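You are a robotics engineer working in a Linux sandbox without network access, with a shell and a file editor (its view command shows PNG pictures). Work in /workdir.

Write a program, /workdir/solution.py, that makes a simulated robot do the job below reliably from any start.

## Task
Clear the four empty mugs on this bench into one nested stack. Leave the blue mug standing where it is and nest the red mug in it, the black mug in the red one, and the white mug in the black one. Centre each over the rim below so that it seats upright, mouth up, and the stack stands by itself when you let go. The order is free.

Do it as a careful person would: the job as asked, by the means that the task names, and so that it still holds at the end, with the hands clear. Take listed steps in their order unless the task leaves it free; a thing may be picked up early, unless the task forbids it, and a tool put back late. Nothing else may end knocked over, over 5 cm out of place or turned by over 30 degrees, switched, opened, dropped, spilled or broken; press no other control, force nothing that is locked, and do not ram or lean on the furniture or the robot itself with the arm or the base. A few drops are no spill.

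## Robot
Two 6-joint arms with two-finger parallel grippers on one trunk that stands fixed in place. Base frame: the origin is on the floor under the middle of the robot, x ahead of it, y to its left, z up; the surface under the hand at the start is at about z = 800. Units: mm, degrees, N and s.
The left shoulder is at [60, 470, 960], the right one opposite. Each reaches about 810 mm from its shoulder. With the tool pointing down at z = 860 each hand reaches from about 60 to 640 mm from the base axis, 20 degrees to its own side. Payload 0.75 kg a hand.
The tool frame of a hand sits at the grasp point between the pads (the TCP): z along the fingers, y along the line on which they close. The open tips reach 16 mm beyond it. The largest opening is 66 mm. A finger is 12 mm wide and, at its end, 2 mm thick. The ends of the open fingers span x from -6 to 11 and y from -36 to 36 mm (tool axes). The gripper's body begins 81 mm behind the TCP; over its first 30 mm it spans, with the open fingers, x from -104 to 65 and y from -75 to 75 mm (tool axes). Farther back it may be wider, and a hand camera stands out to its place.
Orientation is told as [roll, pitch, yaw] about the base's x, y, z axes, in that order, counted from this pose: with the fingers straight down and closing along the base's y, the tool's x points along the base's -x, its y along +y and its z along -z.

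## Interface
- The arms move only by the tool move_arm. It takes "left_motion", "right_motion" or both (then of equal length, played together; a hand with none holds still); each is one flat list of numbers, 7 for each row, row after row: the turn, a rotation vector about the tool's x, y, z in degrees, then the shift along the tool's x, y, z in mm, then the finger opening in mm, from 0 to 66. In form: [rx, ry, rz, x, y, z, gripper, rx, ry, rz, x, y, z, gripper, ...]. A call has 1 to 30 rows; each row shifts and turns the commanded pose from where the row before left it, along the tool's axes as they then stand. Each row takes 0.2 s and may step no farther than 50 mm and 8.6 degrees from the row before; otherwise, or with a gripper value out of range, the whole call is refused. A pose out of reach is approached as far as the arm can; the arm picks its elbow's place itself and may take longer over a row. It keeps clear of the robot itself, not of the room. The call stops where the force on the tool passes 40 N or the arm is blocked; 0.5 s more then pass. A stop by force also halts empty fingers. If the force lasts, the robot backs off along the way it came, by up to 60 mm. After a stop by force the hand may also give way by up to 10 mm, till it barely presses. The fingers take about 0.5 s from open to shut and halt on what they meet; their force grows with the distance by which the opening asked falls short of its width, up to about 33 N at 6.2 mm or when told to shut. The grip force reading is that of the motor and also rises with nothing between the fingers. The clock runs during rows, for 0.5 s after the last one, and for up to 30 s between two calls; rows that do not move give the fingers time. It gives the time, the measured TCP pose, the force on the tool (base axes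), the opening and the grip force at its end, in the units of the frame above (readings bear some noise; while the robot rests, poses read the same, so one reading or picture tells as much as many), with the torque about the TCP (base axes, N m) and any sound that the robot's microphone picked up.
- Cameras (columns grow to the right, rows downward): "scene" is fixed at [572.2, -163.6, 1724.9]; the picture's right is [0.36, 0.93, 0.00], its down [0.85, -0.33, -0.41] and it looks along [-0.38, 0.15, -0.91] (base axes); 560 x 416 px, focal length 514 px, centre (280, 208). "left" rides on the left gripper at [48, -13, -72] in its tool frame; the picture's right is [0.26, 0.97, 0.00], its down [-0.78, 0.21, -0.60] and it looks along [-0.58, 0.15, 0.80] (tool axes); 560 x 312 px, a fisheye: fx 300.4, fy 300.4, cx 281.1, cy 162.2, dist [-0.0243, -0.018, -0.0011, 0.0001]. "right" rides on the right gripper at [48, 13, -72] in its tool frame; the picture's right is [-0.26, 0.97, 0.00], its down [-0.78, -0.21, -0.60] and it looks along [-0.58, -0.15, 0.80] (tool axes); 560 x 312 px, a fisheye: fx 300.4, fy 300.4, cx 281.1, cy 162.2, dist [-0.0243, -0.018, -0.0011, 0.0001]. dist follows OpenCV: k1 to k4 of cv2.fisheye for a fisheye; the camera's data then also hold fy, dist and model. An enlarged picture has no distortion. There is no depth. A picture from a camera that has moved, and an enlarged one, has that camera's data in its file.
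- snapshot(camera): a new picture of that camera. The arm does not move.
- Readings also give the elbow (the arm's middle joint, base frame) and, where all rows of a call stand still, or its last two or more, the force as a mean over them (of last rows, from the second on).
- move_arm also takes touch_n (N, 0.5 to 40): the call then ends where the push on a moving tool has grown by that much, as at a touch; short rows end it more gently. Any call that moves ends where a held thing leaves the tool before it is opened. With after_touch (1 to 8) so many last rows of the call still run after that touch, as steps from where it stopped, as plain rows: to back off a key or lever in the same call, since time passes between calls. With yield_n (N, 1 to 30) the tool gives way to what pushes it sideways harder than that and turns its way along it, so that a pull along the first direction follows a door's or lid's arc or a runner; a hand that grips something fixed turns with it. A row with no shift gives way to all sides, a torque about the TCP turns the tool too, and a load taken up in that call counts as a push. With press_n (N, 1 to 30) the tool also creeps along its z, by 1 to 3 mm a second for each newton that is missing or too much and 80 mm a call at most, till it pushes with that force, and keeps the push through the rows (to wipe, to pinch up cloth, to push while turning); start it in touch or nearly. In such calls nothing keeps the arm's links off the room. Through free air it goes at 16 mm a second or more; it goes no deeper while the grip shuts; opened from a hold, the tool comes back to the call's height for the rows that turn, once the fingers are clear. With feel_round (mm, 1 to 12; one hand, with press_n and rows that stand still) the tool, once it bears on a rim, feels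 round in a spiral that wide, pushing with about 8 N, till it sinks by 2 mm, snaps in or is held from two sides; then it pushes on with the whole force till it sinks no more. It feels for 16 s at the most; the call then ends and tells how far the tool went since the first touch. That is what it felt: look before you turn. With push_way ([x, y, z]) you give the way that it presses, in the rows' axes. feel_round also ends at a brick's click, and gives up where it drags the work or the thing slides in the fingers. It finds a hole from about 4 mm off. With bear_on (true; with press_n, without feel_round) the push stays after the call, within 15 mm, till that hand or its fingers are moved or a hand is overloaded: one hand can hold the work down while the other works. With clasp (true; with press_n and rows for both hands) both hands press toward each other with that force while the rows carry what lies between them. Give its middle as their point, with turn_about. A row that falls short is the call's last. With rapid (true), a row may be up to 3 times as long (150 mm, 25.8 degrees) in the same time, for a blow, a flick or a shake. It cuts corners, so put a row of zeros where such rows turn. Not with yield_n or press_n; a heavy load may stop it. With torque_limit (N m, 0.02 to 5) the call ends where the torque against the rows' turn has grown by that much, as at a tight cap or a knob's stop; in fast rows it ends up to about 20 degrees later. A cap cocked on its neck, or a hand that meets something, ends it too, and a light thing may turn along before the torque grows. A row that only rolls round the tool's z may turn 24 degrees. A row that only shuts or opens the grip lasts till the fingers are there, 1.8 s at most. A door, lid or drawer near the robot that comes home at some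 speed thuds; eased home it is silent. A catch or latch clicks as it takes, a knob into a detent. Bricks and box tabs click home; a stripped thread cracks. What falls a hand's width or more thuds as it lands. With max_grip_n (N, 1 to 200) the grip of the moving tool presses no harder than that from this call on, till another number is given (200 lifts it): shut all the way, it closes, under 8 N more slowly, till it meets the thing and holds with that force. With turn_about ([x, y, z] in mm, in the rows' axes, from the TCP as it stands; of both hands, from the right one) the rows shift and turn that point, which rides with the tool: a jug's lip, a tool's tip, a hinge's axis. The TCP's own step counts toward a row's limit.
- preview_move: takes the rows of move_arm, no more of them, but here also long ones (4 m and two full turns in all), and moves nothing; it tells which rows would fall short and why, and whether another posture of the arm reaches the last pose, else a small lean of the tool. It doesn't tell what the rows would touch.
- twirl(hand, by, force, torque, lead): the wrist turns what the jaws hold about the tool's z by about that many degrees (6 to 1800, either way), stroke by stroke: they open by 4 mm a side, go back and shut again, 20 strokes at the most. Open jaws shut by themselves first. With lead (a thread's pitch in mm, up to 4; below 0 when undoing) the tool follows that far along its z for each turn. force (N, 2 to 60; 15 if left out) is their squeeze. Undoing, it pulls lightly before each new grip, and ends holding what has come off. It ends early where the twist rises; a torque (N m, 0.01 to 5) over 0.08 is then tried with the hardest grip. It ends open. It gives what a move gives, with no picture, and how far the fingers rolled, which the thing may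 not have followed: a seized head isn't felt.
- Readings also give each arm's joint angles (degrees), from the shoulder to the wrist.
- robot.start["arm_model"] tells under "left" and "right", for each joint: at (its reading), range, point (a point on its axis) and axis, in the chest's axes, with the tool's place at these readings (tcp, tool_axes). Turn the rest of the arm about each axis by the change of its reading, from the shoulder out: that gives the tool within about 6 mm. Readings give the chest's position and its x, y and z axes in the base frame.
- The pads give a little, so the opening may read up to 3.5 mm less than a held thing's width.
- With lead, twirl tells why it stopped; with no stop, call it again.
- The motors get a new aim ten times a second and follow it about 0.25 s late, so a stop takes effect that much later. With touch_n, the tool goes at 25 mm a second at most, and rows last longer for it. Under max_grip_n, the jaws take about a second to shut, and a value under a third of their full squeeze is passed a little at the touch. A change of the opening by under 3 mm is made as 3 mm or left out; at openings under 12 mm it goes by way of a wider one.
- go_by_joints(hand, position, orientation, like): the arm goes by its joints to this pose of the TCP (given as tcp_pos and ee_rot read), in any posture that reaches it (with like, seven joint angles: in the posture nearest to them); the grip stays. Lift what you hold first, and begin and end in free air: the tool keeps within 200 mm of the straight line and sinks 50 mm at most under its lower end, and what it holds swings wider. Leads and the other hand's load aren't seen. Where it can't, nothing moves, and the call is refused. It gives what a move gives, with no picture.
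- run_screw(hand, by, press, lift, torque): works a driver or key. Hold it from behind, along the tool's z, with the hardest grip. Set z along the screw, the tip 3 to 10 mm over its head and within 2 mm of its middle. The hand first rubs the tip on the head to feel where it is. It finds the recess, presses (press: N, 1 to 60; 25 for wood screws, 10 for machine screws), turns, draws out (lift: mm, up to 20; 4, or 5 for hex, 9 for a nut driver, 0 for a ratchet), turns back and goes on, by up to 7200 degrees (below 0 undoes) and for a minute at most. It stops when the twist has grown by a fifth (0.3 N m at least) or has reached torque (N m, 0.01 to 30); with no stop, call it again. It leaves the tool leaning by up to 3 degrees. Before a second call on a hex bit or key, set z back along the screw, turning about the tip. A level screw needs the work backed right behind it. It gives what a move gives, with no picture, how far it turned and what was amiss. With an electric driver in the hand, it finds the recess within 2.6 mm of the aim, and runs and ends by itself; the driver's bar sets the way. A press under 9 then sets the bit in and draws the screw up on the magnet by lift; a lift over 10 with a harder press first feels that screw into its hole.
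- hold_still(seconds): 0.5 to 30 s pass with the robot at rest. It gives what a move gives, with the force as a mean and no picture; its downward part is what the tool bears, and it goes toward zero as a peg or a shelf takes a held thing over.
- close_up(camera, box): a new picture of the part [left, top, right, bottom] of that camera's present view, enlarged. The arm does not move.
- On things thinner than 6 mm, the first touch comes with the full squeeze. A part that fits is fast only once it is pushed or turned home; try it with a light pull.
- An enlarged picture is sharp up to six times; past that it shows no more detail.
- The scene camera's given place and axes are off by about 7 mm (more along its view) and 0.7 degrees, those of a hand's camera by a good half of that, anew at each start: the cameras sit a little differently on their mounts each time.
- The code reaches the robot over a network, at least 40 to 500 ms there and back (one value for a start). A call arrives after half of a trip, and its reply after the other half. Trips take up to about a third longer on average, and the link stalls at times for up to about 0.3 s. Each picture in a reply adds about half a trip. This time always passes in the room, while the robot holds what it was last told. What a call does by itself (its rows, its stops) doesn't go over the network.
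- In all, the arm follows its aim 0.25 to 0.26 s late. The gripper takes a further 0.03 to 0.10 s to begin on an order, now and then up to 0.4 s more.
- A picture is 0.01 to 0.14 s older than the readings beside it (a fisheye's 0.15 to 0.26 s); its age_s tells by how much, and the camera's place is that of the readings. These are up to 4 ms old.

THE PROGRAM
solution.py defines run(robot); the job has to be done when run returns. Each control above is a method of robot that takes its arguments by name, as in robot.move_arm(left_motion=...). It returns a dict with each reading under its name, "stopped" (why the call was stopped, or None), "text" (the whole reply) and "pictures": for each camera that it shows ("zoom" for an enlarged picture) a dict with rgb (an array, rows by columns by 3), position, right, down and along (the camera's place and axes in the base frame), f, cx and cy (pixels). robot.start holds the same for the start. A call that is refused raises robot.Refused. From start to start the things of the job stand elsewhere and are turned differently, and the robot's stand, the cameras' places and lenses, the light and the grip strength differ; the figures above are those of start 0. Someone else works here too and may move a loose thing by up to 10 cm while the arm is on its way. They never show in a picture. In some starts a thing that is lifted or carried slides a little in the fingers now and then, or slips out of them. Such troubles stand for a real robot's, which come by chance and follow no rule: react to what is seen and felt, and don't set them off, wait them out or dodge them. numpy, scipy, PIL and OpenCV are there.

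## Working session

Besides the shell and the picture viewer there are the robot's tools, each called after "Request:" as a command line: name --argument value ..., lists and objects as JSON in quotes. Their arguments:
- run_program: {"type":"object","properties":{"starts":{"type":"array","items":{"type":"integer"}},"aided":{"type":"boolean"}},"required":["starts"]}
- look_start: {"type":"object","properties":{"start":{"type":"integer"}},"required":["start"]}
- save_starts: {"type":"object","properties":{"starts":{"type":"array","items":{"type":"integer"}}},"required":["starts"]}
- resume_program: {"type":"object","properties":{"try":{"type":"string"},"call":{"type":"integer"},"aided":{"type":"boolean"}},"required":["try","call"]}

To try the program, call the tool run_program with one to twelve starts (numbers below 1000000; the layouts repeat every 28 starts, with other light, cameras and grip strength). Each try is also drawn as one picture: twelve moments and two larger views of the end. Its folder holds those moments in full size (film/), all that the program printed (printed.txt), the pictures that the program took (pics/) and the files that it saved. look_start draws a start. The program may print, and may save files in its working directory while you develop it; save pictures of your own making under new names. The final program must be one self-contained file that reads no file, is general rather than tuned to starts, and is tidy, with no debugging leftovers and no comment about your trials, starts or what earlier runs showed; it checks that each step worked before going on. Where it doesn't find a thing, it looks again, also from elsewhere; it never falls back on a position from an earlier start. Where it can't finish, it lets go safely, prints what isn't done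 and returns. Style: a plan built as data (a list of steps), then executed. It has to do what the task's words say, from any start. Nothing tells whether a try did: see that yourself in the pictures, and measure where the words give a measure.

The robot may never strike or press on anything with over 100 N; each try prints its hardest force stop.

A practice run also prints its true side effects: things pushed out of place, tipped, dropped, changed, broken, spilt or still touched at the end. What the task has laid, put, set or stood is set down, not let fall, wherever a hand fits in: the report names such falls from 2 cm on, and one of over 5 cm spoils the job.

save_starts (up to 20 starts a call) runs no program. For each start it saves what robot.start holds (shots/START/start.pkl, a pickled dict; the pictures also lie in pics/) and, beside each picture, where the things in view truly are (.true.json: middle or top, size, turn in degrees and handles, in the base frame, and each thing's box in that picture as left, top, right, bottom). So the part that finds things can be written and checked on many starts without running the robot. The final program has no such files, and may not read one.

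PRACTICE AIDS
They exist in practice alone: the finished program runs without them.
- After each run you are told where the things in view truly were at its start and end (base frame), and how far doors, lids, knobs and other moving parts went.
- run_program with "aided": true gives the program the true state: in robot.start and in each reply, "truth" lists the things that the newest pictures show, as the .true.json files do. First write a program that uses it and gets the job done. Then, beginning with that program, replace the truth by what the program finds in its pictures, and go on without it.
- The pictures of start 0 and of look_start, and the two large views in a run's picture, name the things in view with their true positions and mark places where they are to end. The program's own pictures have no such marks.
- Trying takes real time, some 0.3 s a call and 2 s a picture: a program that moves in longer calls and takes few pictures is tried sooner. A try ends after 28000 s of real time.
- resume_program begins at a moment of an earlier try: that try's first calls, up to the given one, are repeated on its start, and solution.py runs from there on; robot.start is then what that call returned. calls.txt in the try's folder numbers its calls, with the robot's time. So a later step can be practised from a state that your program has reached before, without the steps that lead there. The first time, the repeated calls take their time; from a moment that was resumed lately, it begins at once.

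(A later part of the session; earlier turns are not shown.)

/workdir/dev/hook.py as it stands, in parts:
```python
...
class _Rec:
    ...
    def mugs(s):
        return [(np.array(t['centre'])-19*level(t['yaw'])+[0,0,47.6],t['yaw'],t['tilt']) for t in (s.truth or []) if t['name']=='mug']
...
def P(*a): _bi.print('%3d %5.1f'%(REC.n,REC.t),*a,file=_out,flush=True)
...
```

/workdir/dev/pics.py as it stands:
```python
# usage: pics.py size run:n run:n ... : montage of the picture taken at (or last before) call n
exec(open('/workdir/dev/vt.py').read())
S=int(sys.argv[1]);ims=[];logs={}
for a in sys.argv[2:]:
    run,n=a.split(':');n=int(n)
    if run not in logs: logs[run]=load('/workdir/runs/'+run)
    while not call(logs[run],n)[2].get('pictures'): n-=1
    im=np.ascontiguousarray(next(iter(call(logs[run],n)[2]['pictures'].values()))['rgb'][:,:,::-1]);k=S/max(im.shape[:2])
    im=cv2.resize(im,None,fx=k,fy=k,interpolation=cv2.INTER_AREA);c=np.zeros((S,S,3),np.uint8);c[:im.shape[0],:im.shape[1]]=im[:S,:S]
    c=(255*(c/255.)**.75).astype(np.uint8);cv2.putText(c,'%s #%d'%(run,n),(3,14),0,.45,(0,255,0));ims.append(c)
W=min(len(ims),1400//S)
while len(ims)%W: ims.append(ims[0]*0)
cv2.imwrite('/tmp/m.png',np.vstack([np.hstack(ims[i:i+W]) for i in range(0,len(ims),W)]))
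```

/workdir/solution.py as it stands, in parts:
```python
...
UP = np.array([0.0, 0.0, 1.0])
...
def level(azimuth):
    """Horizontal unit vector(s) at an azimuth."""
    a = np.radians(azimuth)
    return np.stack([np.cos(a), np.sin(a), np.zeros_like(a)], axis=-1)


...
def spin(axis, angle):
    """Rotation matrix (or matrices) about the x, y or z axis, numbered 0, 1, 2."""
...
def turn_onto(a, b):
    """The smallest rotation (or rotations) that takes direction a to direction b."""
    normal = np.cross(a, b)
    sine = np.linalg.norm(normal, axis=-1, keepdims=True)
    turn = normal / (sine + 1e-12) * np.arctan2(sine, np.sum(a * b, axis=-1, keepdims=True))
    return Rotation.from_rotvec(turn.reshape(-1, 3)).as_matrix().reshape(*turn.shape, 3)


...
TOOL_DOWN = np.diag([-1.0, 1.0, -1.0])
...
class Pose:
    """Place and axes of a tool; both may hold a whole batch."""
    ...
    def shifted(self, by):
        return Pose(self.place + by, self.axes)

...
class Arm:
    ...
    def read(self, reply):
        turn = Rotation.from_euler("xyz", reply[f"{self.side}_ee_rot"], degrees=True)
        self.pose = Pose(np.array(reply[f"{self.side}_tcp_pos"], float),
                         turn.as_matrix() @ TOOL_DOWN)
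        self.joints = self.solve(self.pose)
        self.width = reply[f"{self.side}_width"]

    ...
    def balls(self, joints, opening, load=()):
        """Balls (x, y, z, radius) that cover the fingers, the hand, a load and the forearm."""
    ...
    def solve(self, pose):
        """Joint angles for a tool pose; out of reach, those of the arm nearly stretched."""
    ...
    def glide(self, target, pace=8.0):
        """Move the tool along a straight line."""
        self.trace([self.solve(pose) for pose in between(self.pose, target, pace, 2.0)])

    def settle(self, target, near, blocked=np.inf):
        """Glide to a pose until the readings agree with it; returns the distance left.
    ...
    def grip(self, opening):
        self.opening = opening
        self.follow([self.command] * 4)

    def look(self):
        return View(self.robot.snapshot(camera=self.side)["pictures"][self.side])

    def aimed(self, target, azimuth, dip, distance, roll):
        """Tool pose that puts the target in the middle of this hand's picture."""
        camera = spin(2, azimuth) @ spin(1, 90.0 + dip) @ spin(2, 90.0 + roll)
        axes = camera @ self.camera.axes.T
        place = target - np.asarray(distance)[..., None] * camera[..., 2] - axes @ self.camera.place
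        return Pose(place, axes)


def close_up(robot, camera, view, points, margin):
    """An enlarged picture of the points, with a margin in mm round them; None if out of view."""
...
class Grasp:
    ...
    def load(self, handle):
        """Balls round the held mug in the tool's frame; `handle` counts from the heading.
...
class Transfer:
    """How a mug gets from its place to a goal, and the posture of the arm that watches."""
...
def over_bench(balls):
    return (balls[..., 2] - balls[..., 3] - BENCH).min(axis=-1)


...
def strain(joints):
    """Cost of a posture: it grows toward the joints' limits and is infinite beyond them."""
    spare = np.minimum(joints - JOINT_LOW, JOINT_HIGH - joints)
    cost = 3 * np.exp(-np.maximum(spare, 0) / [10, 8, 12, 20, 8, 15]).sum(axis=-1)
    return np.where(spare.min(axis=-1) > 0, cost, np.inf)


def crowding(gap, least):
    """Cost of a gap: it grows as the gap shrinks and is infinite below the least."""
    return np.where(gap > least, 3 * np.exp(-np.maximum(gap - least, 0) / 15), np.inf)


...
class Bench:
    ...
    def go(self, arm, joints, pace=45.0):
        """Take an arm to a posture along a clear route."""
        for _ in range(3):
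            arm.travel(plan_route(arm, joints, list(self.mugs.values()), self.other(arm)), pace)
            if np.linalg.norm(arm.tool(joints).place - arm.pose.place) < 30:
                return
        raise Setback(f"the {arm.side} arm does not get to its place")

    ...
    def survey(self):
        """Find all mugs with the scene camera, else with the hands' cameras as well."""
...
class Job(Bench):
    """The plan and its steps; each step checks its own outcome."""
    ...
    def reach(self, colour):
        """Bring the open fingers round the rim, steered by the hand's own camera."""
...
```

View /tmp/m.png

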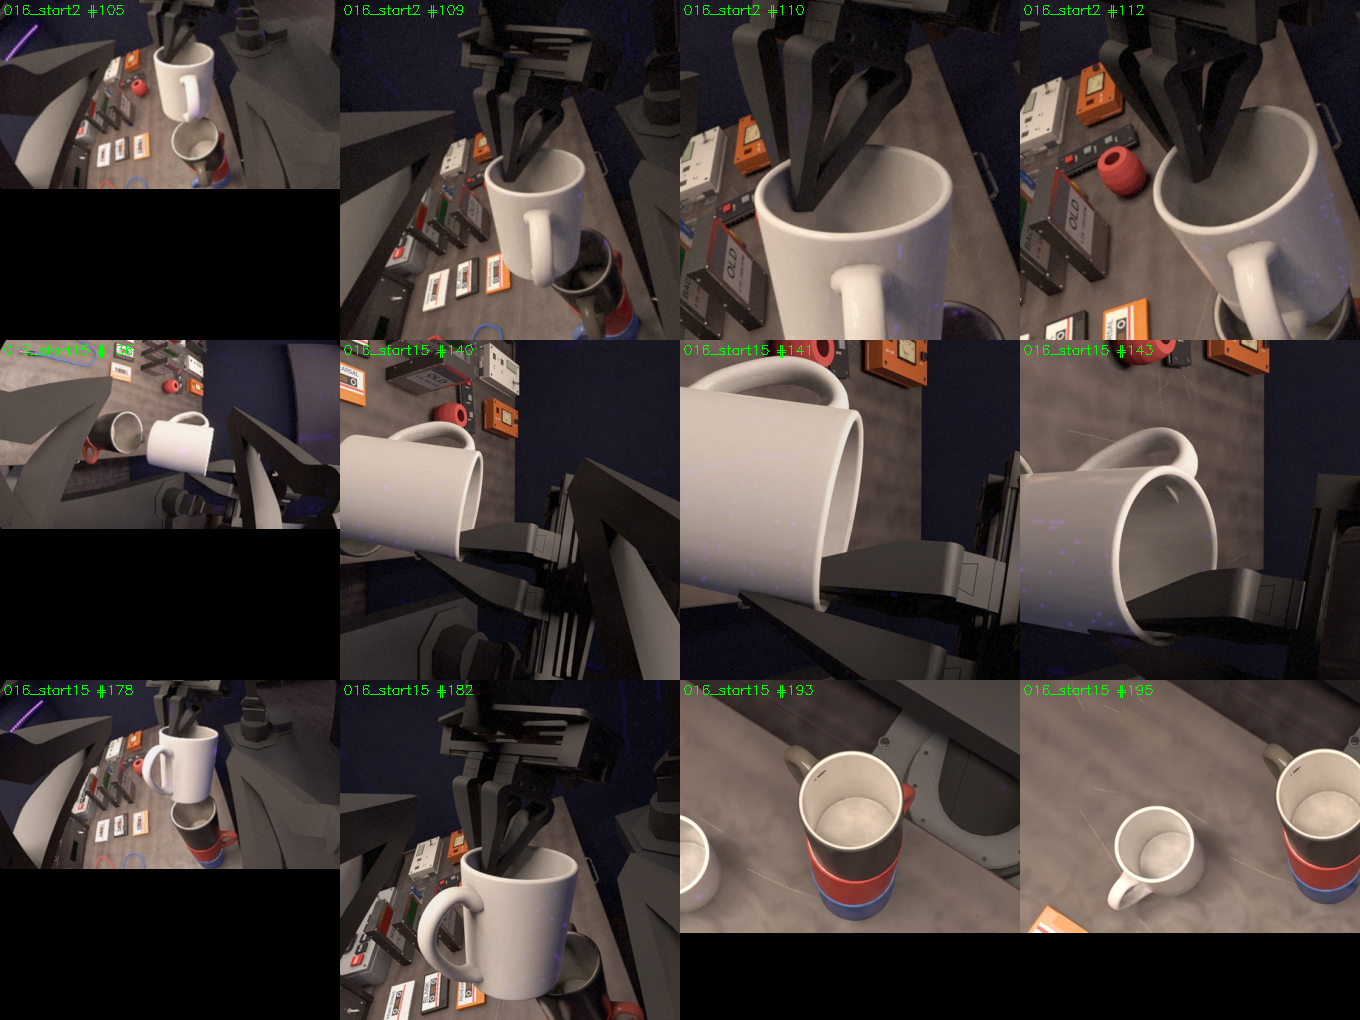

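```bash
cd /workdir; ls runs; cat > dev/creep.py <<'E'
import glob,re,sys
for f in sorted(sum([glob.glob('/workdir/runs/%s_*/dbg.txt'%r) for r in sys.argv[1:]],[])):
    o=None
    for l in open(f):
        w=l.split()
        if len(w)<3: continue
        if w[2]=='choose':
            if o: print(o)
            o='%-13s %s %s %s'%(f.split('/')[3],w[3][0],w[4][:-2],w[5]);first=True
        m=re.search(r' w([\d.]+)',l)
        if o and w[2] in('shut','lifted','carried') and m:
            o+=' %s%s'%(w[2][0],m[1])
            if w[2]=='shut': o+='(z%s)'%re.search(r'tcp \[.* ([\d.]+) *\]',l)[1][:3] if re.search(r'tcp \[.* ([\d.]+) *\] w',l) is None else '(z%s)'%re.search(r'tcp \[[^\]]* ([\d.]+) *\] w',l)[1][:3]
        if o and w[2]=='seat' and first:
            first=False;t=[float(x) for x in re.search(r'tilt \[([^\]]*)\]',l)[1].split()];o+=' | w%s tilt %.0f'%(m[1],(t[0]**2+t[1]**2)**.5)
        if o and w[2]=='SETBACK': o+=' !'+' '.join(w[3:12])[:50]
    if o: print(o)
E
python3 dev/creep.py 012 013 014 016 | sort -k3,3n -s | cut -c1-130
```

```text
003_start0
004_start0
005_start0
006_start1
006_start16
006_start24
006_start26
006_start3
006_start5
006_start6
006_start9
007_start0
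008_start0
009_start0
010_start0
011_start0
012_start1
012_start2
012_start4
012_start7
013_start10
013_start11
013_start16
013_start2
013_start4
013_start8
014_start10
014_start15
014_start2
014_start21
014_start27
014_start4
015_start12
015_start13
015_start14
015_start17
015_start18
015_start19
016_start15
016_start16
016_start2
012_start4    l 15 1 s5.1(z891) l4.8 c4.8 | w4.8 tilt 6
012_start4    l 15 -1 s3.7(z885) l3.7 c3.7 | w3.7 tilt 6
012_start4    r 15 -1 s4.0(z885) l4.0 c4.0
012_start7    l 15 1 s4.1(z881) l4.1 c4.1 | w4.1 tilt 2
012_start7    l 15 1 s4.8(z879) l4.8 c4.8 !the black mug is not where it should be c4.8
013_start10   l 15 1 !the left arm was stopped (stopped in row 4
013_start10   l 15 1 !the left arm was stopped (stopped in row 5
013_start10   r 15 -1 s4.9(z885) l4.8 !the right arm was stopped (stopped in row 8
013_start16   l 15 -1 s4.6(z886) l4.6 c4.6
013_start16   r 15 -1 s5.1(z877) l5.1 !the left arm fell short tcp [396.6 -27.7 914.9] c5.1
013_start16   r 15 1 s5.3(z876) l5.3 c5.1 | w5.1 tilt 9
013_start2    l 15 1 s0.0(z875) !the red mug is not in the fingers tcp !no upright red mug is to be seen !no upright red mug is to
013_start4    l 15 1 s3.7(z888) l3.7 c3.5 | w3.5 tilt 7
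013_start4    r 15 -1 s4.6(z881) l4.6 c4.6
014_start10   l 15 1 s4.8(z892) l4.6 c4.6 | w4.6 tilt 3
014_start10   l 15 1 s4.8(z890) l4.8 c3.4 | w3.6 tilt 4
014_start27   l 15 1 s4.0(z891) l4.0 c4.0 | w4.0 tilt 7
014_start4    l 15 1 s3.7(z890) l3.7 c3.7 | w3.7 tilt 4
014_start4    r 15 -1 s5.1(z882) l5.1 c5.1
016_start16   l 15 1 s5.3(z882) l4.8 c3.5 !the left arm fell short tcp [352.2 91.1 908.9]
012_start1    l 25 1 s5.5(z886) l5.2 c5.2 | w5.2 tilt 2
012_start2    l 25 1 s5.5(z886) l5.5 c5.0 | w5.0 tilt 7
012_start4    l 25 1 !the black mug is not where it should be
012_start4    l 25 1 !the black mug is not where it should be
012_start4    l 25 1 s5.5(z887) l5.5 !the left arm was stopped: stopped in row 10
012_start7    l 25 1 s6.3(z882) l5.9 c5.9 !the black mug is not where it should be c5.9
012_start7    l 25 1 s5.9(z881) l5.9 c5.5 !the black mug is not where it should be c5.9
012_start7    l 25 1 s5.5(z881) l5.5 c5.5 !the black mug is not where it should be c5.5
012_start7    l 25 1 s5.9(z883) l5.9 c5.9 !the black mug is not where it should be c5.9
012_start7    l 25 1 s5.5(z884) l5.2 c5.2 | w5.2 tilt 2
012_start7    r 25 -1 s5.2(z888) l4.8 c4.8
013_start10   l 25 -1 s5.3(z884) l5.3 c5.3 | w5.3 tilt 6
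013_start10   l 25 1 !the left arm was stopped (stopped in row 6
013_start10   r 25 -1 s4.8(z882) l4.8 c4.8
013_start16   r 25 -1 s6.0(z878) l5.8 !there is no clear way for the right arm c5.8
013_start2    l 25 1 s5.8(z885) l5.8 !the left arm was stopped (stopped in row 7
013_start4    l 25 1 s5.3(z886) l5.3 c5.3 | w5.3 tilt 7
014_start10   r 25 -1 s5.3(z885) l5.3 c5.3
014_start15   l 25 1 s4.2(z878) l4.2 c4.2 | w4.2 tilt 6
014_start2    l 25 1 s5.9(z884) l5.8 c5.8 | w5.8 tilt 4
014_start27   r 25 -1 s5.0(z884) l4.7 c4.7
014_start4    l 25 1 s5.3(z885) l5.3 c5.1 | w5.1 tilt 7
016_start15   l 25 1 s4.5(z876) l4.2 c4.2 | w4.2 tilt 6
016_start16   r 25 1 s4.8(z874) l4.6 c4.4 | w4.4 tilt 5
016_start2    l 25 1 s5.4(z885) l5.4 c5.4 | w5.4 tilt 4
012_start1    l 35 1 s7.2(z881) l7.2 c7.2 | w7.2 tilt 4
012_start2    r 35 -1 s8.9(z881) l8.0 !the red mug is not where it should be c7.9
012_start2    r 35 -1 !the fingers did not get round the rim of
012_start2    r 35 -1 s8.5(z882) l6.7 !the red mug is not where it should be c6.6
012_start2    r 35 -1 s11.8(z874) l7.6 !the red mug is not where it should be c7.4
012_start2    r 35 -1 s10.6(z874) l7.3 !the red mug is not where it should be c7.3
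012_start2    r 35 -1 s10.6(z872) l8.0 !the red mug is not where it should be c5.3
012_start2    r 35 -1 s10.2(z874) l7.4 !the red mug is not where it should be c7.4
012_start2    r 35 1 s9.8(z874) l7.0 !the red mug is not where it should be c7.0
012_start2    r 35 1 s10.7(z875) l8.0 !the red mug is not where it should be c7.6
012_start2    r 35 1 s10.4(z876) l6.8 !the red mug is not where it should be c6.7
012_start2    r 35 -1 !the fingers did not get round the rim of
012_start4    l 35 -1 s6.6(z891) l6.4 !the black mug is not where it should be c6.4
013_start10   l 35 1 s5.5(z892) l5.1 c5.1 | w5.1 tilt 17
013_start10   l 35 1 s7.0(z884) l6.8 c6.8 | w6.8 tilt 4 !there is no clear way for the left arm !there is no clear way for the lef
013_start11   l 35 1 s7.8(z884) l7.0 c7.0 | w7.0 tilt 6
013_start16   r 35 -1 !the fingers did not get round the rim of
013_start16   r 35 1 s6.9(z879) l4.8 !the red mug is not where it should be c4.8
013_start16   r 35 -1 s5.8(z880) l5.8 !the red mug is not where it should be c5.3
013_start16   r 35 -1 s6.7(z889) l6.4 c6.4 | w6.4 tilt 7
013_start8    l 35 1 s8.0(z881) l8.0 c8.0 | w8.0 tilt 4
013_start8    l 35 1 s8.3(z878) l5.8 c5.8 | w5.8 tilt 11
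014_start10   l 35 -1 s6.3(z881) l5.9 c5.9 | w5.7 tilt 6 !the white mug does not go into its seat c5.3
014_start15   l 35 1 s6.7(z879) l5.1 c5.1 | w5.1 tilt 11
014_start2    r 35 -1 s8.4(z880) l7.1 c6.0 | w5.3 tilt 14 !the right arm was stopped (stopped in row 3
014_start21   l 35 1 s6.2(z889) l6.2 c6.2 | w6.2 tilt 1
014_start21   r 35 -1 s7.4(z880) l7.4 c7.4 | w6.8 tilt 17
016_start16   r 35 -1 s7.4(z878) l5.5 c5.5 | w5.5 tilt 8
016_start16   r 35 -1 s7.4(z888) l7.1 c7.1 | w7.1 tilt 8
016_start2    r 35 -1 s7.6(z886) l5.0 c4.4 | w4.6 tilt 6
012_start1    r 45 1 s10.5(z884) l9.0 !the black mug is not where it should be c9.0
012_start1    r 45 1 s9.2(z885) l7.5 !the black mug is not where it should be c7.5
012_start1    r 45 1 s9.2(z887) l8.0 !the black mug is not where it should be c7.8
012_start1    r 45 1 s10.0(z886) l6.5 !the black mug is not where it should be c6.5
012_start1    r 45 1 s9.8(z886) l8.0 !the black mug is not where it should be c8.0
012_start1    r 45 -1 s10.5(z885) l8.5 c8.5 | w8.5 tilt 4 !the white mug is not where it should be c8.2
012_start1    r 45 -1 s10.5(z885) l7.2 c7.2 | w7.2 tilt 6
012_start4    l 45 1 !the white mug is not where it should be
012_start4    l 45 1 !the white mug is not where it should be
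012_start7    l 45 1 s8.9(z884) l8.9 c8.5 | w8.5 tilt 2
013_start10   l 45 1 s7.8(z882) l3.4 !the left arm was stopped (stopped in row 4 c3.4
013_start11   l 45 -1 s10.6(z885) l7.8 c7.8 | w7.8 tilt 10
013_start11   r 45 1 s0.0(z885) !the white mug is not in the fingers tcp
013_start11   r 45 -1 s9.4(z883) l5.2 c5.0 | w5.0 tilt 11
013_start16   r 45 1 s0.0(z883) !the black mug is not in the fingers tcp
013_start16   r 45 -1 !the fingers did not get round the rim of
013_start16   r 45 1 s9.2(z876) l7.8 c7.6 | w7.6 tilt 13
013_start4    l 45 -1 s8.8(z875) l7.3 !there is no clear way for the left arm c7.3 !there is no clear way for the left arm !there 
013_start8    l 45 1 s10.6(z883) l8.3 c8.3 !the black mug is not where it should be c8.3
013_start8    l 45 -1 s15.7(z887) !the black mug is not in the fingers tcp
013_start8    r 45 -1 s10.2(z883) l8.3 c8.0 | w8.0 tilt 7
014_start10   l 45 -1 s7.8(z879) l7.4 c7.4 | w7.4 tilt 11 !the white mug is not where it should be
014_start15   r 45 -1 s9.3(z878) l8.0 !the right arm was stopped (stopped in row 8 !no upright white mug is to be seen
014_start21   l 45 1 !the black mug is not where it should be
014_start21   l 45 -1 s7.8(z887) l7.4 c4.3 | w4.0 tilt 8
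014_start21   r 45 -1 !the right arm was stopped (stopped in row 5
014_start27   r 45 -1 s10.4(z879) l8.3 c5.0 | w5.0 tilt 17
014_start27   l 45 1 s6.8(z894) l6.8 c6.5 | w6.5 tilt 5
014_start4    l 45 -1 s8.4(z877) l4.4 c4.2 | w4.2 tilt 0
016_start15   r 45 -1 s9.3(z884) l7.4 c6.4 | w6.4 tilt 17
016_start15   r 45 1 s9.9(z885) l8.6 c4.5 | w3.8 tilt 27 !the white mug is not where it should be c3.8
016_start15   r 45 -1 s9.0(z878) l8.3 c4.2 !the white mug is not where it should be c3.8
016_start2    r 45 -1 s12.6(z877) l7.0 c5.0 | w4.6 tilt 23 !the white mug is not where it should be c4.1 !the white mug is out of 
016_start15   r 55 -1 !the white mug is not where it should be
```

```bash
cd /workdir; sed -n 128,136p runs/016_start15/calls.txt | cut -c1-200; python3 - <<'E'
import pickle,numpy as np,json
L=pickle.load(open('runs/016_start15/log.pkl','rb'))
C=[e for e in L[1:] if not e[0].startswith('note')]
rows=np.array(C[131][1]['right_motion']).reshape(-1,7)
np.set_printoptions(precision=1,suppress=True,linewidth=200)
print(rows)
open('solution.py','w').write('''
import numpy as np
ROWS=%r
def run(robot):
    out=open('dbg.txt','w')
    def show(tag,r):
        t=robot.snapshot(camera='scene')['truth']
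        m=[x for x in t if x['name']=='mug'][-1]
        print(tag,r['time_s'],r['right_tcp_pos'],r['right_ee_rot'],r['right_width'],np.round(m['centre']),m['tilt'],m['yaw'],r['stopped'],file=out,flush=True)
    show('still',robot.hold_still(seconds=5))
    for i in range(0,len(ROWS),2):
        show(i,robot.move_arm(right_motion=sum(ROWS[i:i+2],[])))
    show('still',robot.hold_still(seconds=5))
'''%rows.tolist())
E
python3 - <<'E'
import json,numpy as np
for s in range(28):
    T=[t for t in json.load(open(f'/workdir/shots/{s}/pics/000_scene.true.json'))['things'] if t['name']=='mug']
    t=T[1];a=np.radians(t['yaw']);c=np.array(t['centre'][:2])-19*np.array([np.cos(a),np.sin(a)])
    print(s,c.round().astype(int),int(np.hypot(c[0]-60,470-abs(c[1]))),end=' | ')
E
```

```text
128 193.5 s move_arm
129 195.2 s move_arm
130 196.8 s move_arm
131 198.3 s move_arm
132 204.2 s move_arm
133 211.2 s move_arm
134 214.1 s move_arm
135 215.2 s hold_still
136 215.4 s snapshot
[[ -0.3   0.6   0.5  -4.7  -1.1  -0.8   0. ]
 [  0.4   0.2   0.5  -9.8  -5.2  -5.1   0. ]
 [  0.7   0.3   0.8 -15.   -7.   -7.8   0. ]
 [  0.9   0.4   1.1 -20.6  -7.8 -10.7   0. ]
 [  1.    0.3   1.1 -21.   -6.  -11.    0. ]
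 [  1.    0.2   1.1 -21.2  -4.2 -11.4   0. ]
 [  1.1   0.1   1.1 -21.3  -2.5 -11.7   0. ]
 [  1.1   0.    1.2 -21.2  -0.8 -12.1   0. ]
 [  1.2  -0.    1.2 -21.    0.9 -12.4   0. ]
 [  1.2  -0.2   1.3 -20.7   2.5 -12.8   0. ]
 [  1.2  -0.    1.2 -21.6   5.   -9.9   0. ]
 [  1.2  -0.1   1.2 -21.8   7.   -8.5   0. ]
 [  1.2  -0.3   1.3 -21.    8.4  -9.    0. ]
 [  2.5   0.2   2.3 -20.2  13.1  -1.2   0. ]
 [  2.1  -0.2   2.2 -18.3  15.5  -3.6   0. ]
 [  2.1  -0.7   2.3 -17.2  16.1  -5.8   0. ]
 [  2.2   0.7   3.3  -5.1  12.2  12.5   0. ]
 [  2.6   0.1   2.9  -5.   12.3  15.4   0. ]
 [  1.8  -0.4   1.9  -3.9  11.1  10.    0. ]
 [  1.1  -0.5   1.1  -2.5   8.3   5.9   0. ]
 [  0.5  -0.3   0.5  -1.2   4.4   2.7   0. ]
 [  0.    0.   -0.    0.    0.    0.    0. ]]
0 [332 -82] 473 | 1 [348   8] 544 | 2 [361  24] 537 | 3 [331 -74] 479 | 4 [306  74] 465 | 5 [320   8] 530 | 6 [ 341 -149] 427 | 7 [347  56] 503 | 8 [374 -50] 524 | 9 [287 -77] 453 | 10 [282 117] 417 | 11 [406 -38] 553 | 12 [304 -64] 473 | 13 [302 -33] 499 | 14 [269 -64] 456 | 15 [376 -15] 554 | 16 [ 385 -138] 464 | 17 [303 -91] 450 | 18 [353 -47] 514 | 19 [311 -30] 506 | 20 [305 -74] 465 | 21 [365 -60] 510 | 22 [305 -40] 495 | 23 [319 -26] 514 | 24 [319 -50] 493 | 25 [350 -30] 526 | 26 [ 287 -104] 430 | 27 [323  54] 491 | 
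```

Request:
resume_program --try "016_start15" --call 131 --aided true

```text
start 15: the program ran to its end; ended at 225 s after 26 calls; force stops 0; side effects: mug2 is still touched; picture: runs/017_start15/film.png
truly, at the start (base frame, mm): mug middle [440.0, 143.0, 847.0], turned 145.0 degrees; mug middle [368.0, -32.0, 847.0], turned -115.0 degrees; mug middle [518.0, -37.0, 847.0], turned -99.0 degrees; mug middle [443.0, -208.0, 847.0], turned 1.0 degrees; blue second plug middle [602.0, 158.0, 807.0], turned 0.0 degrees; rehearsal cassette middle [607.0, -200.0, 805.0], turned -89.0 degrees
truly, at the end (base frame, mm): mug middle [357.0, -14.0, 938.0], turned 171.0 degrees; mug middle [368.0, -34.0, 847.0], turned -113.0 degrees; mug middle [369.0, -33.0, 1030.0], turned -103.0 degrees; mug middle [362.0, -57.0, 1173.0], turned -33.0 degrees
truly, parts that move: session bench purple drawer slides from 0 (shut) to 340 (open) mm: 0 at the start, 0 to 0 on the way, 0 at the end; session bench black drawer slides from 0 (shut) to 340 (open) mm: 0 at the start, 0 to 0 on the way, 0 at the end; lead tester test button slides from 0 (shut) to 3 (open) mm: -0 at the start, -0 to -0 on the way, -0 at the end; session bench grey drawer slides from 0 (shut) to 340 (open) mm: 0 at the start, 0 to 0 on the way, 0 at the end
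```

```bash
cd /workdir; cat runs/017_start15/dbg.txt
```

```text
still 204.0 [404.4, -225.3, 920.3] [-1.7, -46.9, 111.1] 8.6 [ 452. -215.  886.] 10 -5.0 None
0 205.4 [408.7, -218.9, 933.1] [-0.6, -46.3, 109.5] 8.6 [ 456. -211.  898.] 9 -6.0 None
2 206.8 [418.1, -203.8, 970.8] [-0.3, -45.7, 106.8] 8.6 [ 466. -198.  936.] 8 -9.0 None
4 208.2 [424.3, -187.7, 1015.4] [0.2, -44.9, 103.6] 4.8 [ 471. -169.  977.] 22 1.0 None
6 209.6 [425.5, -175.0, 1062.1] [0.3, -44.6, 100.1] 4.5 [ 474. -158. 1024.] 24 -3.0 None
8 211.0 [420.1, -163.8, 1109.2] [0.2, -44.9, 96.8] 4.2 [ 470. -149. 1072.] 24 -6.0 None
10 212.4 [406.5, -146.7, 1152.9] [0.6, -44.6, 93.0] 4.2 [ 458. -135. 1116.] 24 -10.0 None
12 213.7 [381.2, -126.1, 1189.4] [0.2, -44.4, 88.3] 4.2 [ 435. -120. 1153.] 24 -15.0 None
14 215.1 [349.1, -104.7, 1220.2] [-0.2, -45.0, 82.6] 4.2 [ 403. -104. 1185.] 25 -21.0 None
16 216.5 [328.2, -73.1, 1212.7] [0.1, -44.6, 74.6] 4.5 [ 382.  -79. 1179.] 25 -29.0 None
18 217.8 [313.1, -51.0, 1205.7] [0.3, -45.4, 70.4] 4.5 [ 366.  -60. 1172.] 26 -33.0 None
20 219.2 [309.7, -46.3, 1204.8] [-0.3, -45.8, 70.0] 4.5 [ 363.  -56. 1172.] 27 -33.0 None
still 225.2 [309.2, -47.0, 1205.0] [-0.4, -45.8, 70.1] 4.2 [ 362.  -57. 1172.] 27 -33.0 None
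```

```bash
cd /workdir; cat > dev/exp1.py <<'E'
import pickle,numpy as np,json,sys
L=pickle.load(open('runs/016_start15/log.pkl','rb'))
C=[e for e in L[1:] if not e[0].startswith('note')]
R=lambda n:np.array(C[n-1][1]['right_motion']).reshape(-1,7).tolist()
open('solution.py','w').write('''
import numpy as np
PRE=%r
ROWS=%r
def run(robot):
    out=open('dbg.txt','w')
    def show(tag,r):
        t=robot.snapshot(camera='scene')['truth']
        m=[x for x in t if x['name']=='mug'][-1]
        print(tag,r['time_s'],r['right_tcp_pos'],r['right_width'],r['right_gripper_force'],np.round(m['centre']),m['tilt'],m['yaw'],r['stopped'],file=out,flush=True)
    for i,p in enumerate(PRE):
        show('pre',robot.move_arm(right_motion=sum(p,[]),**({} if i else dict(max_grip_n=%s))))
    for i in range(0,len(ROWS),4):
        show(i,robot.move_arm(right_motion=sum(ROWS[i:i+4],[])))
'''%([R(129)*2,R(130),R(131)],R(132),sys.argv[1]))
E
python3 dev/exp1.py 11
```

```text
(no output)
```

Request:
resume_program --try "016_start15" --call 128 --aided true

```text
start 15: the program ran to its end; ended at 214 s after 18 calls; force stops 0; side effects: mug2 is still touched; picture: runs/018_start15/film.png
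truly, at the start (base frame, mm): mug middle [440.0, 143.0, 847.0], turned 145.0 degrees; mug middle [368.0, -32.0, 847.0], turned -115.0 degrees; mug middle [518.0, -37.0, 847.0], turned -99.0 degrees; mug middle [443.0, -208.0, 847.0], turned 1.0 degrees; blue second plug middle [602.0, 158.0, 807.0], turned 0.0 degrees; rehearsal cassette middle [607.0, -200.0, 805.0], turned -89.0 degrees
truly, at the end (base frame, mm): mug middle [357.0, -14.0, 938.0], turned 171.0 degrees; mug middle [368.0, -34.0, 847.0], turned -113.0 degrees; mug middle [369.0, -33.0, 1030.0], turned -103.0 degrees; mug middle [362.0, -55.0, 1162.0], turned -37.0 degrees
truly, parts that move: session bench purple drawer slides from 0 (shut) to 340 (open) mm: 0 at the start, 0 to 0 on the way, 0 at the end; session bench black drawer slides from 0 (shut) to 340 (open) mm: 0 at the start, 0 to 0 on the way, 0 at the end; lead tester test button slides from 0 (shut) to 3 (open) mm: -0 at the start, -0 to -0 on the way, -0 at the end; session bench grey drawer slides from 0 (shut) to 340 (open) mm: 0 at the start, 0 to 0 on the way, 0 at the end
```

```bash
cd /workdir; cat runs/018_start15/dbg.txt
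```

```text
pre 199.6 [401.7, -224.2, 885.2] 9.6 10.7 [ 448. -217.  851.] 9 -8.0 None
pre 202.0 [396.1, -228.0, 898.4] 6.1 13.7 [ 436. -208.  854.] 23 3.0 None
pre 203.8 [403.0, -225.6, 917.6] 6.1 13.2 [ 445. -203.  876.] 22 5.0 None
0 205.6 [418.0, -203.5, 970.5] 6.1 13.5 [ 462. -185.  929.] 21 0.0 None
4 207.3 [424.7, -175.1, 1061.9] 5.1 8.4 [ 471. -157. 1014.] 23 -6.0 None
8 209.2 [405.9, -146.9, 1153.0] 5.1 10.2 [ 455. -135. 1107.] 23 -13.0 None
12 211.0 [349.4, -103.9, 1220.0] 5.1 10.3 [ 402. -101. 1175.] 24 -24.0 None
16 212.8 [314.1, -50.4, 1205.3] 5.1 10.2 [ 366.  -58. 1162.] 25 -36.0 None
20 214.1 [309.8, -47.2, 1204.9] 5.1 10.5 [ 362.  -55. 1162.] 25 -37.0 None
```

```bash
cd /workdir
cat > dev/exp2.py <<'E'

class HG(Grasp):
    at=(62,26)
    def pose(self, rim, heading):
        axes = spin(2, heading) @ spin(1, -self.lean) @ TOOL_DOWN
        offset = -self.at[0]*level(heading)-self.at[1]*UP
        tipped = turn_onto(UP, rim.axis)
        return Pose(rim.centre + offset @ tipped.T, tipped @ axes)
    def look_pose(self, rim, heading):
        back = (48+self.at[1]) * UP - (np.interp(self.lean, (15, 55), (26, 56))-self.at[0]+10) * level(heading)
        return self.pose(rim, heading).shifted(back)
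POISE=50.
def _run(robot):
    job=Job(robot);job.survey()
    def show(tag,own=False):
        if own: arm.look()
        t=robot.snapshot(camera='scene')['truth']
        m=min([x for x in t if x['name']=='mug'],key=lambda x:np.linalg.norm(x['centre']-arm.pose.place))
        P(tag,arm.pose.place,arm.width,np.round(m['centre']),m['tilt'],m['yaw'])
    arm=job.arms[0]
    for lean,at in ((45,(62,26)),(20,(69,48)),(35,(57,21))):
        g=HG(arm,lean,0);g.at=at;m=job.mugs['red'];h=m.handle+180
        job.transfer=Transfer(0,g,h,m.rim,h,None)
        job.reach('red');show('down',True)
        arm.grip(0.);show('shut',True);p=arm.pose;arm.load=g.load(180)
        arm.settle(p.shifted(32*UP),8.);show('lift')
        for d in ([0,0,150],[0,0,300],[-100,60,300],[-100,60,150],[-60,120,60],[0,0,32]):
            arm.glide(p.shifted(np.array(d,float)),25.);show(d)
        show('end',True)
        arm.glide(p);show('put');arm.grip(42.);arm.load=();arm.glide(p.shifted(90*UP));show('off');job.transfer=None
        job.survey()
E
cat parts/*.py dev/hook.py dev/exp2.py > solution.py
```

```text
(no output)
```

Request:
run_program --starts '[15]' --aided true

```text
start 15: the program crashed; ended at 72 s after 64 calls; force stops 0; side effects: mug0 is still touched; picture: runs/019_start15/film.png
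truly, at the start (base frame, mm): mug middle [440.0, 143.0, 847.0], turned 145.0 degrees; mug middle [368.0, -32.0, 847.0], turned -115.0 degrees; mug middle [518.0, -37.0, 847.0], turned -99.0 degrees; mug middle [443.0, -208.0, 847.0], turned 1.0 degrees; blue second plug middle [602.0, 158.0, 807.0], turned 0.0 degrees; rehearsal cassette middle [607.0, -200.0, 805.0], turned -89.0 degrees
truly, at the end (base frame, mm): mug middle [444.0, 139.0, 855.0], turned 150.0 degrees; mug middle [368.0, -32.0, 847.0], turned -115.0 degrees; mug middle [518.0, -37.0, 847.0], turned -99.0 degrees; mug middle [443.0, -208.0, 847.0], turned 1.0 degrees; blue second plug middle [602.0, 158.0, 807.0], turned 0.0 degrees; session bench purple drawer middle [456.0, -30.0, 678.0], slid to 0.0 (shut 0.0, open 340.0); blue first plug middle [677.0, 168.0, 807.0], turned 0.0 degrees; blue patch lead middle [640.0, 13.0, 804.0]; microphone lead middle [639.0, 381.0, 805.0]; red second plug middle [732.0, 158.0, 807.0], turned 0.0 degrees; red patch lead middle [770.0, 14.0, 804.0]; red first plug middle [807.0, 168.0, 807.0], turned 0.0 degrees; rehearsal cassette middle [607.0, -200.0, 805.0], turned -89.0 degrees
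truly, parts that move: session bench purple drawer slides from 0 (shut) to 340 (open) mm: 0 at the start, 0 to 0 on the way, 0 at the end; session bench black drawer slides from 0 (shut) to 340 (open) mm: 0 at the start, 0 to 0 on the way, 0 at the end
Traceback (most recent call last):
  File "solution.py", line 1451, in run
    try: _run(REC)
         ~~~~^^^^^
  File "solution.py", line 1483, in _run
    arm.settle(p.shifted(32*UP),8.);show('lift')
    ~~~~~~~~~~^^^^^^^^^^^^^^^^^^^^^
  File "solution.py", line 670, in settle
    self.glide(target)
    ~~~~~~~~~~^^^^^^^^
  File "solution.py", line 662, in glide
    self.trace([self.solve(pose) for pose in between(self.pose, target, pace, 2.0)])
    ~~~~~~~~~~^^^^^^^^^^^^^^^^^^^^^^^^^^^^^^^^^^^^^^^^^^^^^^^^^^^^^^^^^^^^^^^^^^^^^^
  File "solution.py", line 630, in trace
    if not self.follow([self.tool(q) for q in commands + commands[-1:]]):
           ~~~~~~~~~~~^^^^^^^^^^^^^^^^^^^^^^^^^^^^^^^^^^^^^^^^^^^^^^^^^^
  File "solution.py", line 609, in follow
    raise Setback(f"the {self.side} arm was stopped ({reply['stopped']})")
<run_path>.Setback: the left arm was stopped (stopped in row 5 (left hand): the held thing left the tool; the commanded pose is now the measured one)
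```

```bash
cd /workdir; cut -c1-170 runs/019_start15/dbg.txt
```

```text
  7   7.0 survey red [459 140 895] h146 t0 blue [380 -10 895] h246 t0 black [526 -13 895] h262 t0 white [ 430 -203  895] h2 t0  T:(455 132 894 t0) (376 -14 894 t0) (520 -
 10  12.8 approach seen0.87 skew [-0.1 -2.9] centre [452.2 135.4 887.7] move [-5.4 -4.9 -7.1] 
 13  14.9 approach seen0.85 skew [-0.4 -2.9] centre [453.5 136.3 889. ] move [-0.5  1.3 -0.4] 
 16  19.6 poised 1.6650801967829705 tcp [402.3 172.2 914.1] w41.9 F[  9. -10.  -5.]
 18  22.9 down 1.396893750491764 tcp [403.  171.8 862.2] w41.9 F[ 4. -1.  3.]
 20  22.9 down [403.  171.8 862.2] 41.9 [440. 143. 847.] 0 145.0
 23  25.6 shut [402.5 172.1 861.2] 13.8 [440. 143. 847.] 0 146.0
 25  27.8 lift [400.9 172.7 888. ] 13.8 [439. 141. 867.] 12 146.0
 27  30.0 [0, 0, 150] [ 398.4  172.2 1008.3] 13.8 [440. 140. 989.] 14 146.0
 29  32.6 [0, 0, 300] [ 401.7  172.9 1163.8] 13.8 [ 440.  141. 1136.] 24 146.0
 31  34.8 [-100, 60, 300] [ 303.1  233.  1165.6] 13.8 [ 340.  200. 1137.] 24 146.0
 33  37.3 [-100, 60, 150] [ 301.9  233.2 1008.3] 13.8 [339. 202. 978.] 25 147.0
 35  39.5 [-60, 120, 60] [343.7 291.  922. ] 13.8 [387. 264. 895.] 24 148.0
 37  41.9 [0, 0, 32] [403.5 171.4 897.1] 13.8 [439. 142. 864.] 25 146.0
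 39  41.9 end [403.5 171.4 897.1] 13.8 [440. 142. 864.] 25 146.0
 41  44.6 put [402.2 170.1 861.7] 13.8 [441. 141. 848.] 0 147.0
 44  49.9 off [403.5 175.1 948.6] 41.6 [440. 141. 847.] 0 147.0
 50  54.0 survey blue [380 -10 895] h246 t0 red [460 139 895] h148 t0 black [526 -13 895] h262 t0 white [ 430 -203  895] h2 t0  T:(455 130 894 t0)
 53  59.8 approach seen0.85 skew [ 0.3 -2.8] centre [450.3 136.7 892.1] move [-9.4 -2.8 -3.3] 
 56  61.8 approach seen0.71 skew [ 0.5 -2.9] centre [450.6 137.3 893.1] move [ 0.4  1.4 -0.4] 
 57  64.9 poised 1.269187822045355 tcp [392.6 173.6 894. ] w41.6 F[ 13. -11.  -1.]
 58  67.2 down 1.460116812441062 tcp [392.2 173.6 843.7] w41.6 F[ 4. -3.  7.]
 60  67.2 down [392.2 173.6 843.7] 41.6 [440. 141. 847.] 0 147.0
 63  69.5 shut [391.9 174.  843.2] 10.2 [440. 141. 848.] 0 149.0
```

```bash
cd /workdir; python3 dev/pics.py 690 019_start15:19 019_start15:22 019_start15:38 019_start15:62; ls runs/019_start15/film
```

```text
00_0s.png
01_7s.png
02_18s.png
03_26s.png
04_30s.png
05_35s.png
06_42s.png
07_45s.png
08_50s.png
09_60s.png
10_68s.png
11_72s.png
```

View /tmp/m.png

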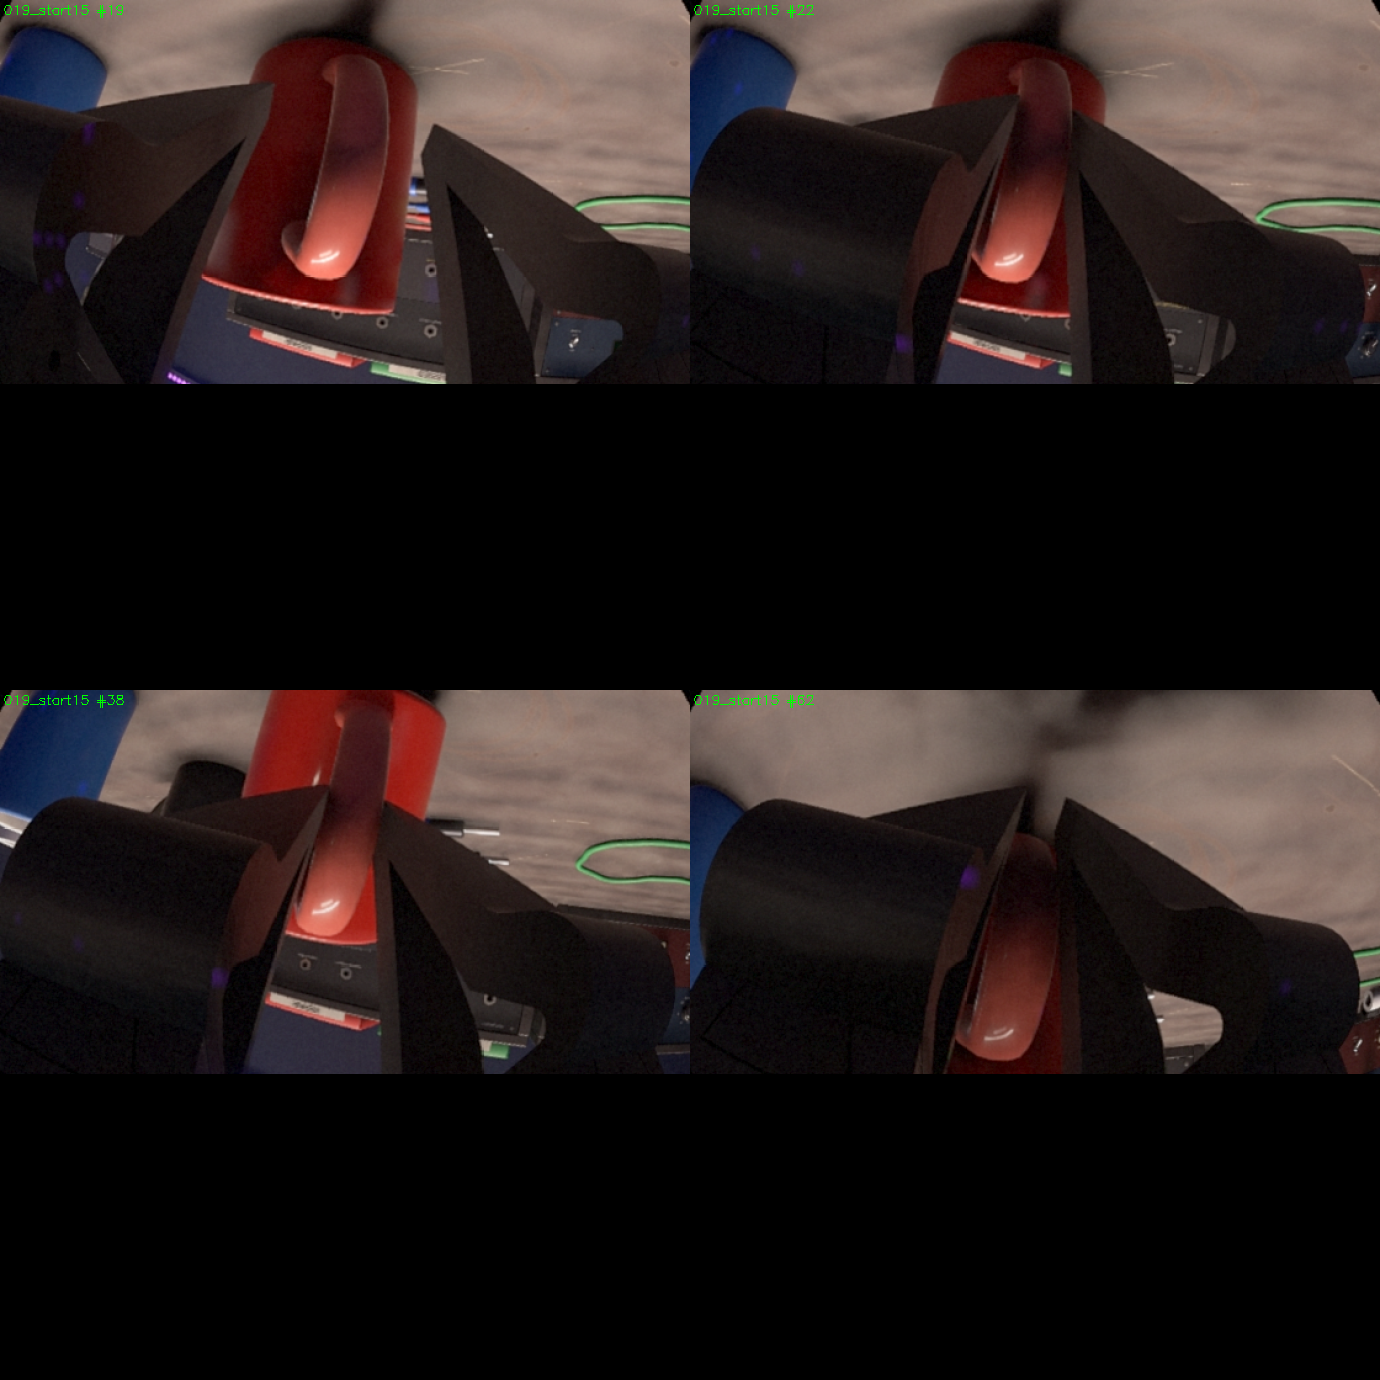

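View /workdir/runs/019_start15/film.png

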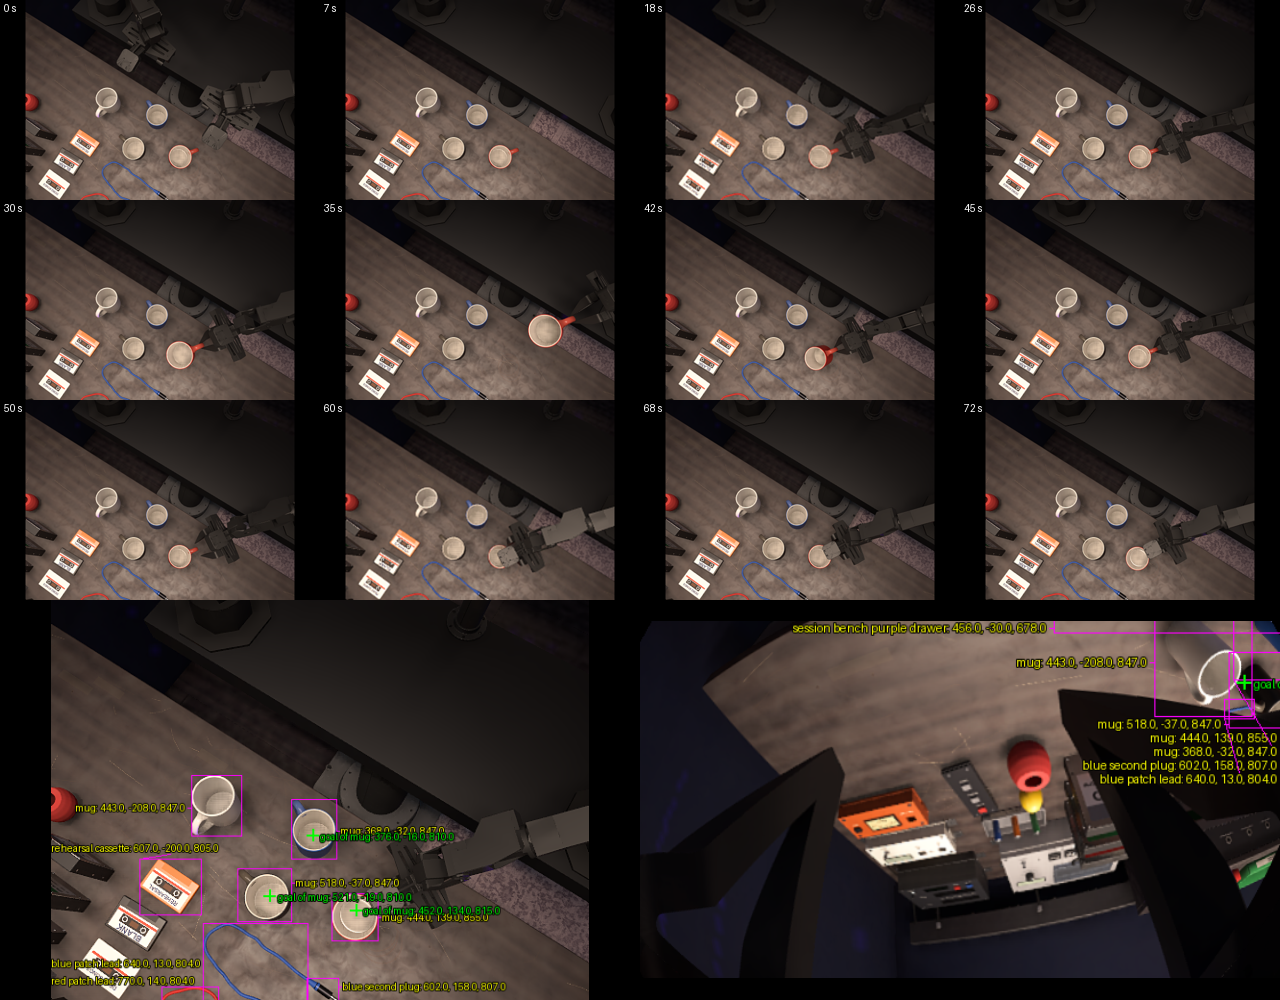

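```bash
cd /workdir; python3 - <<'E'
s=open('dev/exp2.py').read()
s=s.replace("for lean,at in ((45,(62,26)),(20,(69,48)),(35,(57,21))):","for lean,at in ((35,(52,29)),(25,(50,30)),(45,(53,29))):")
s=s.replace("        job.reach('red');","        w=job.arms[1];job.go(w,plan_side(w,m));job.reach('red');")
s=s.replace("if own: arm.look()","if own: v=w.look();close_up(robot,'right',v,job.mugs['red'].rim.centre-30*UP+40*level(146),130)")
s=s.replace("def _run(robot):","""def plan_side(w,m):
    az,dip,d,roll=(v.ravel() for v in np.meshgrid((50.,60.,70.,80.),(25.,32.,40.),(300.,340.),np.arange(-150.,181,30)))
    j=w.solve(w.aimed(m.rim.centre+50*level(146),az,dip,d,roll));c=strain(j)+dip/10+abs(az-56)/20+crowding(over_bench(w.balls(j,66.)),130.)
    return j[np.argmin(c)]
def _run(robot):""")
s=s.replace("POISE=50.","POISE=55.")
open('dev/exp2.py','w').write(s)
E
cat parts/*.py dev/hook.py dev/exp2.py > solution.py
```

```text
(no output)
```

Request:
run_program --starts '[15]' --aided true

```text
start 15: the program ran to its end; ended at 170 s after 143 calls; force stops 0; side effects: none; picture: runs/020_start15/film.png
truly, at the start (base frame, mm): mug middle [440.0, 143.0, 847.0], turned 145.0 degrees; mug middle [368.0, -32.0, 847.0], turned -115.0 degrees; mug middle [518.0, -37.0, 847.0], turned -99.0 degrees; mug middle [443.0, -208.0, 847.0], turned 1.0 degrees; blue second plug middle [602.0, 158.0, 807.0], turned 0.0 degrees; rehearsal cassette middle [607.0, -200.0, 805.0], turned -89.0 degrees
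truly, at the end (base frame, mm): mug middle [438.0, 147.0, 847.0], turned 161.0 degrees; mug middle [368.0, -32.0, 847.0], turned -115.0 degrees; mug middle [518.0, -37.0, 847.0], turned -99.0 degrees; mug middle [443.0, -208.0, 847.0], turned 1.0 degrees
truly, parts that move: session bench purple drawer slides from 0 (shut) to 340 (open) mm: 0 at the start, 0 to 0 on the way, 0 at the end; session bench black drawer slides from 0 (shut) to 340 (open) mm: 0 at the start, 0 to 0 on the way, 0 at the end; green microphone end plug release tab turns from 0 (shut) to 9 (open) degrees: -0 at the start, -0 to -0 on the way, -0 at the end
```

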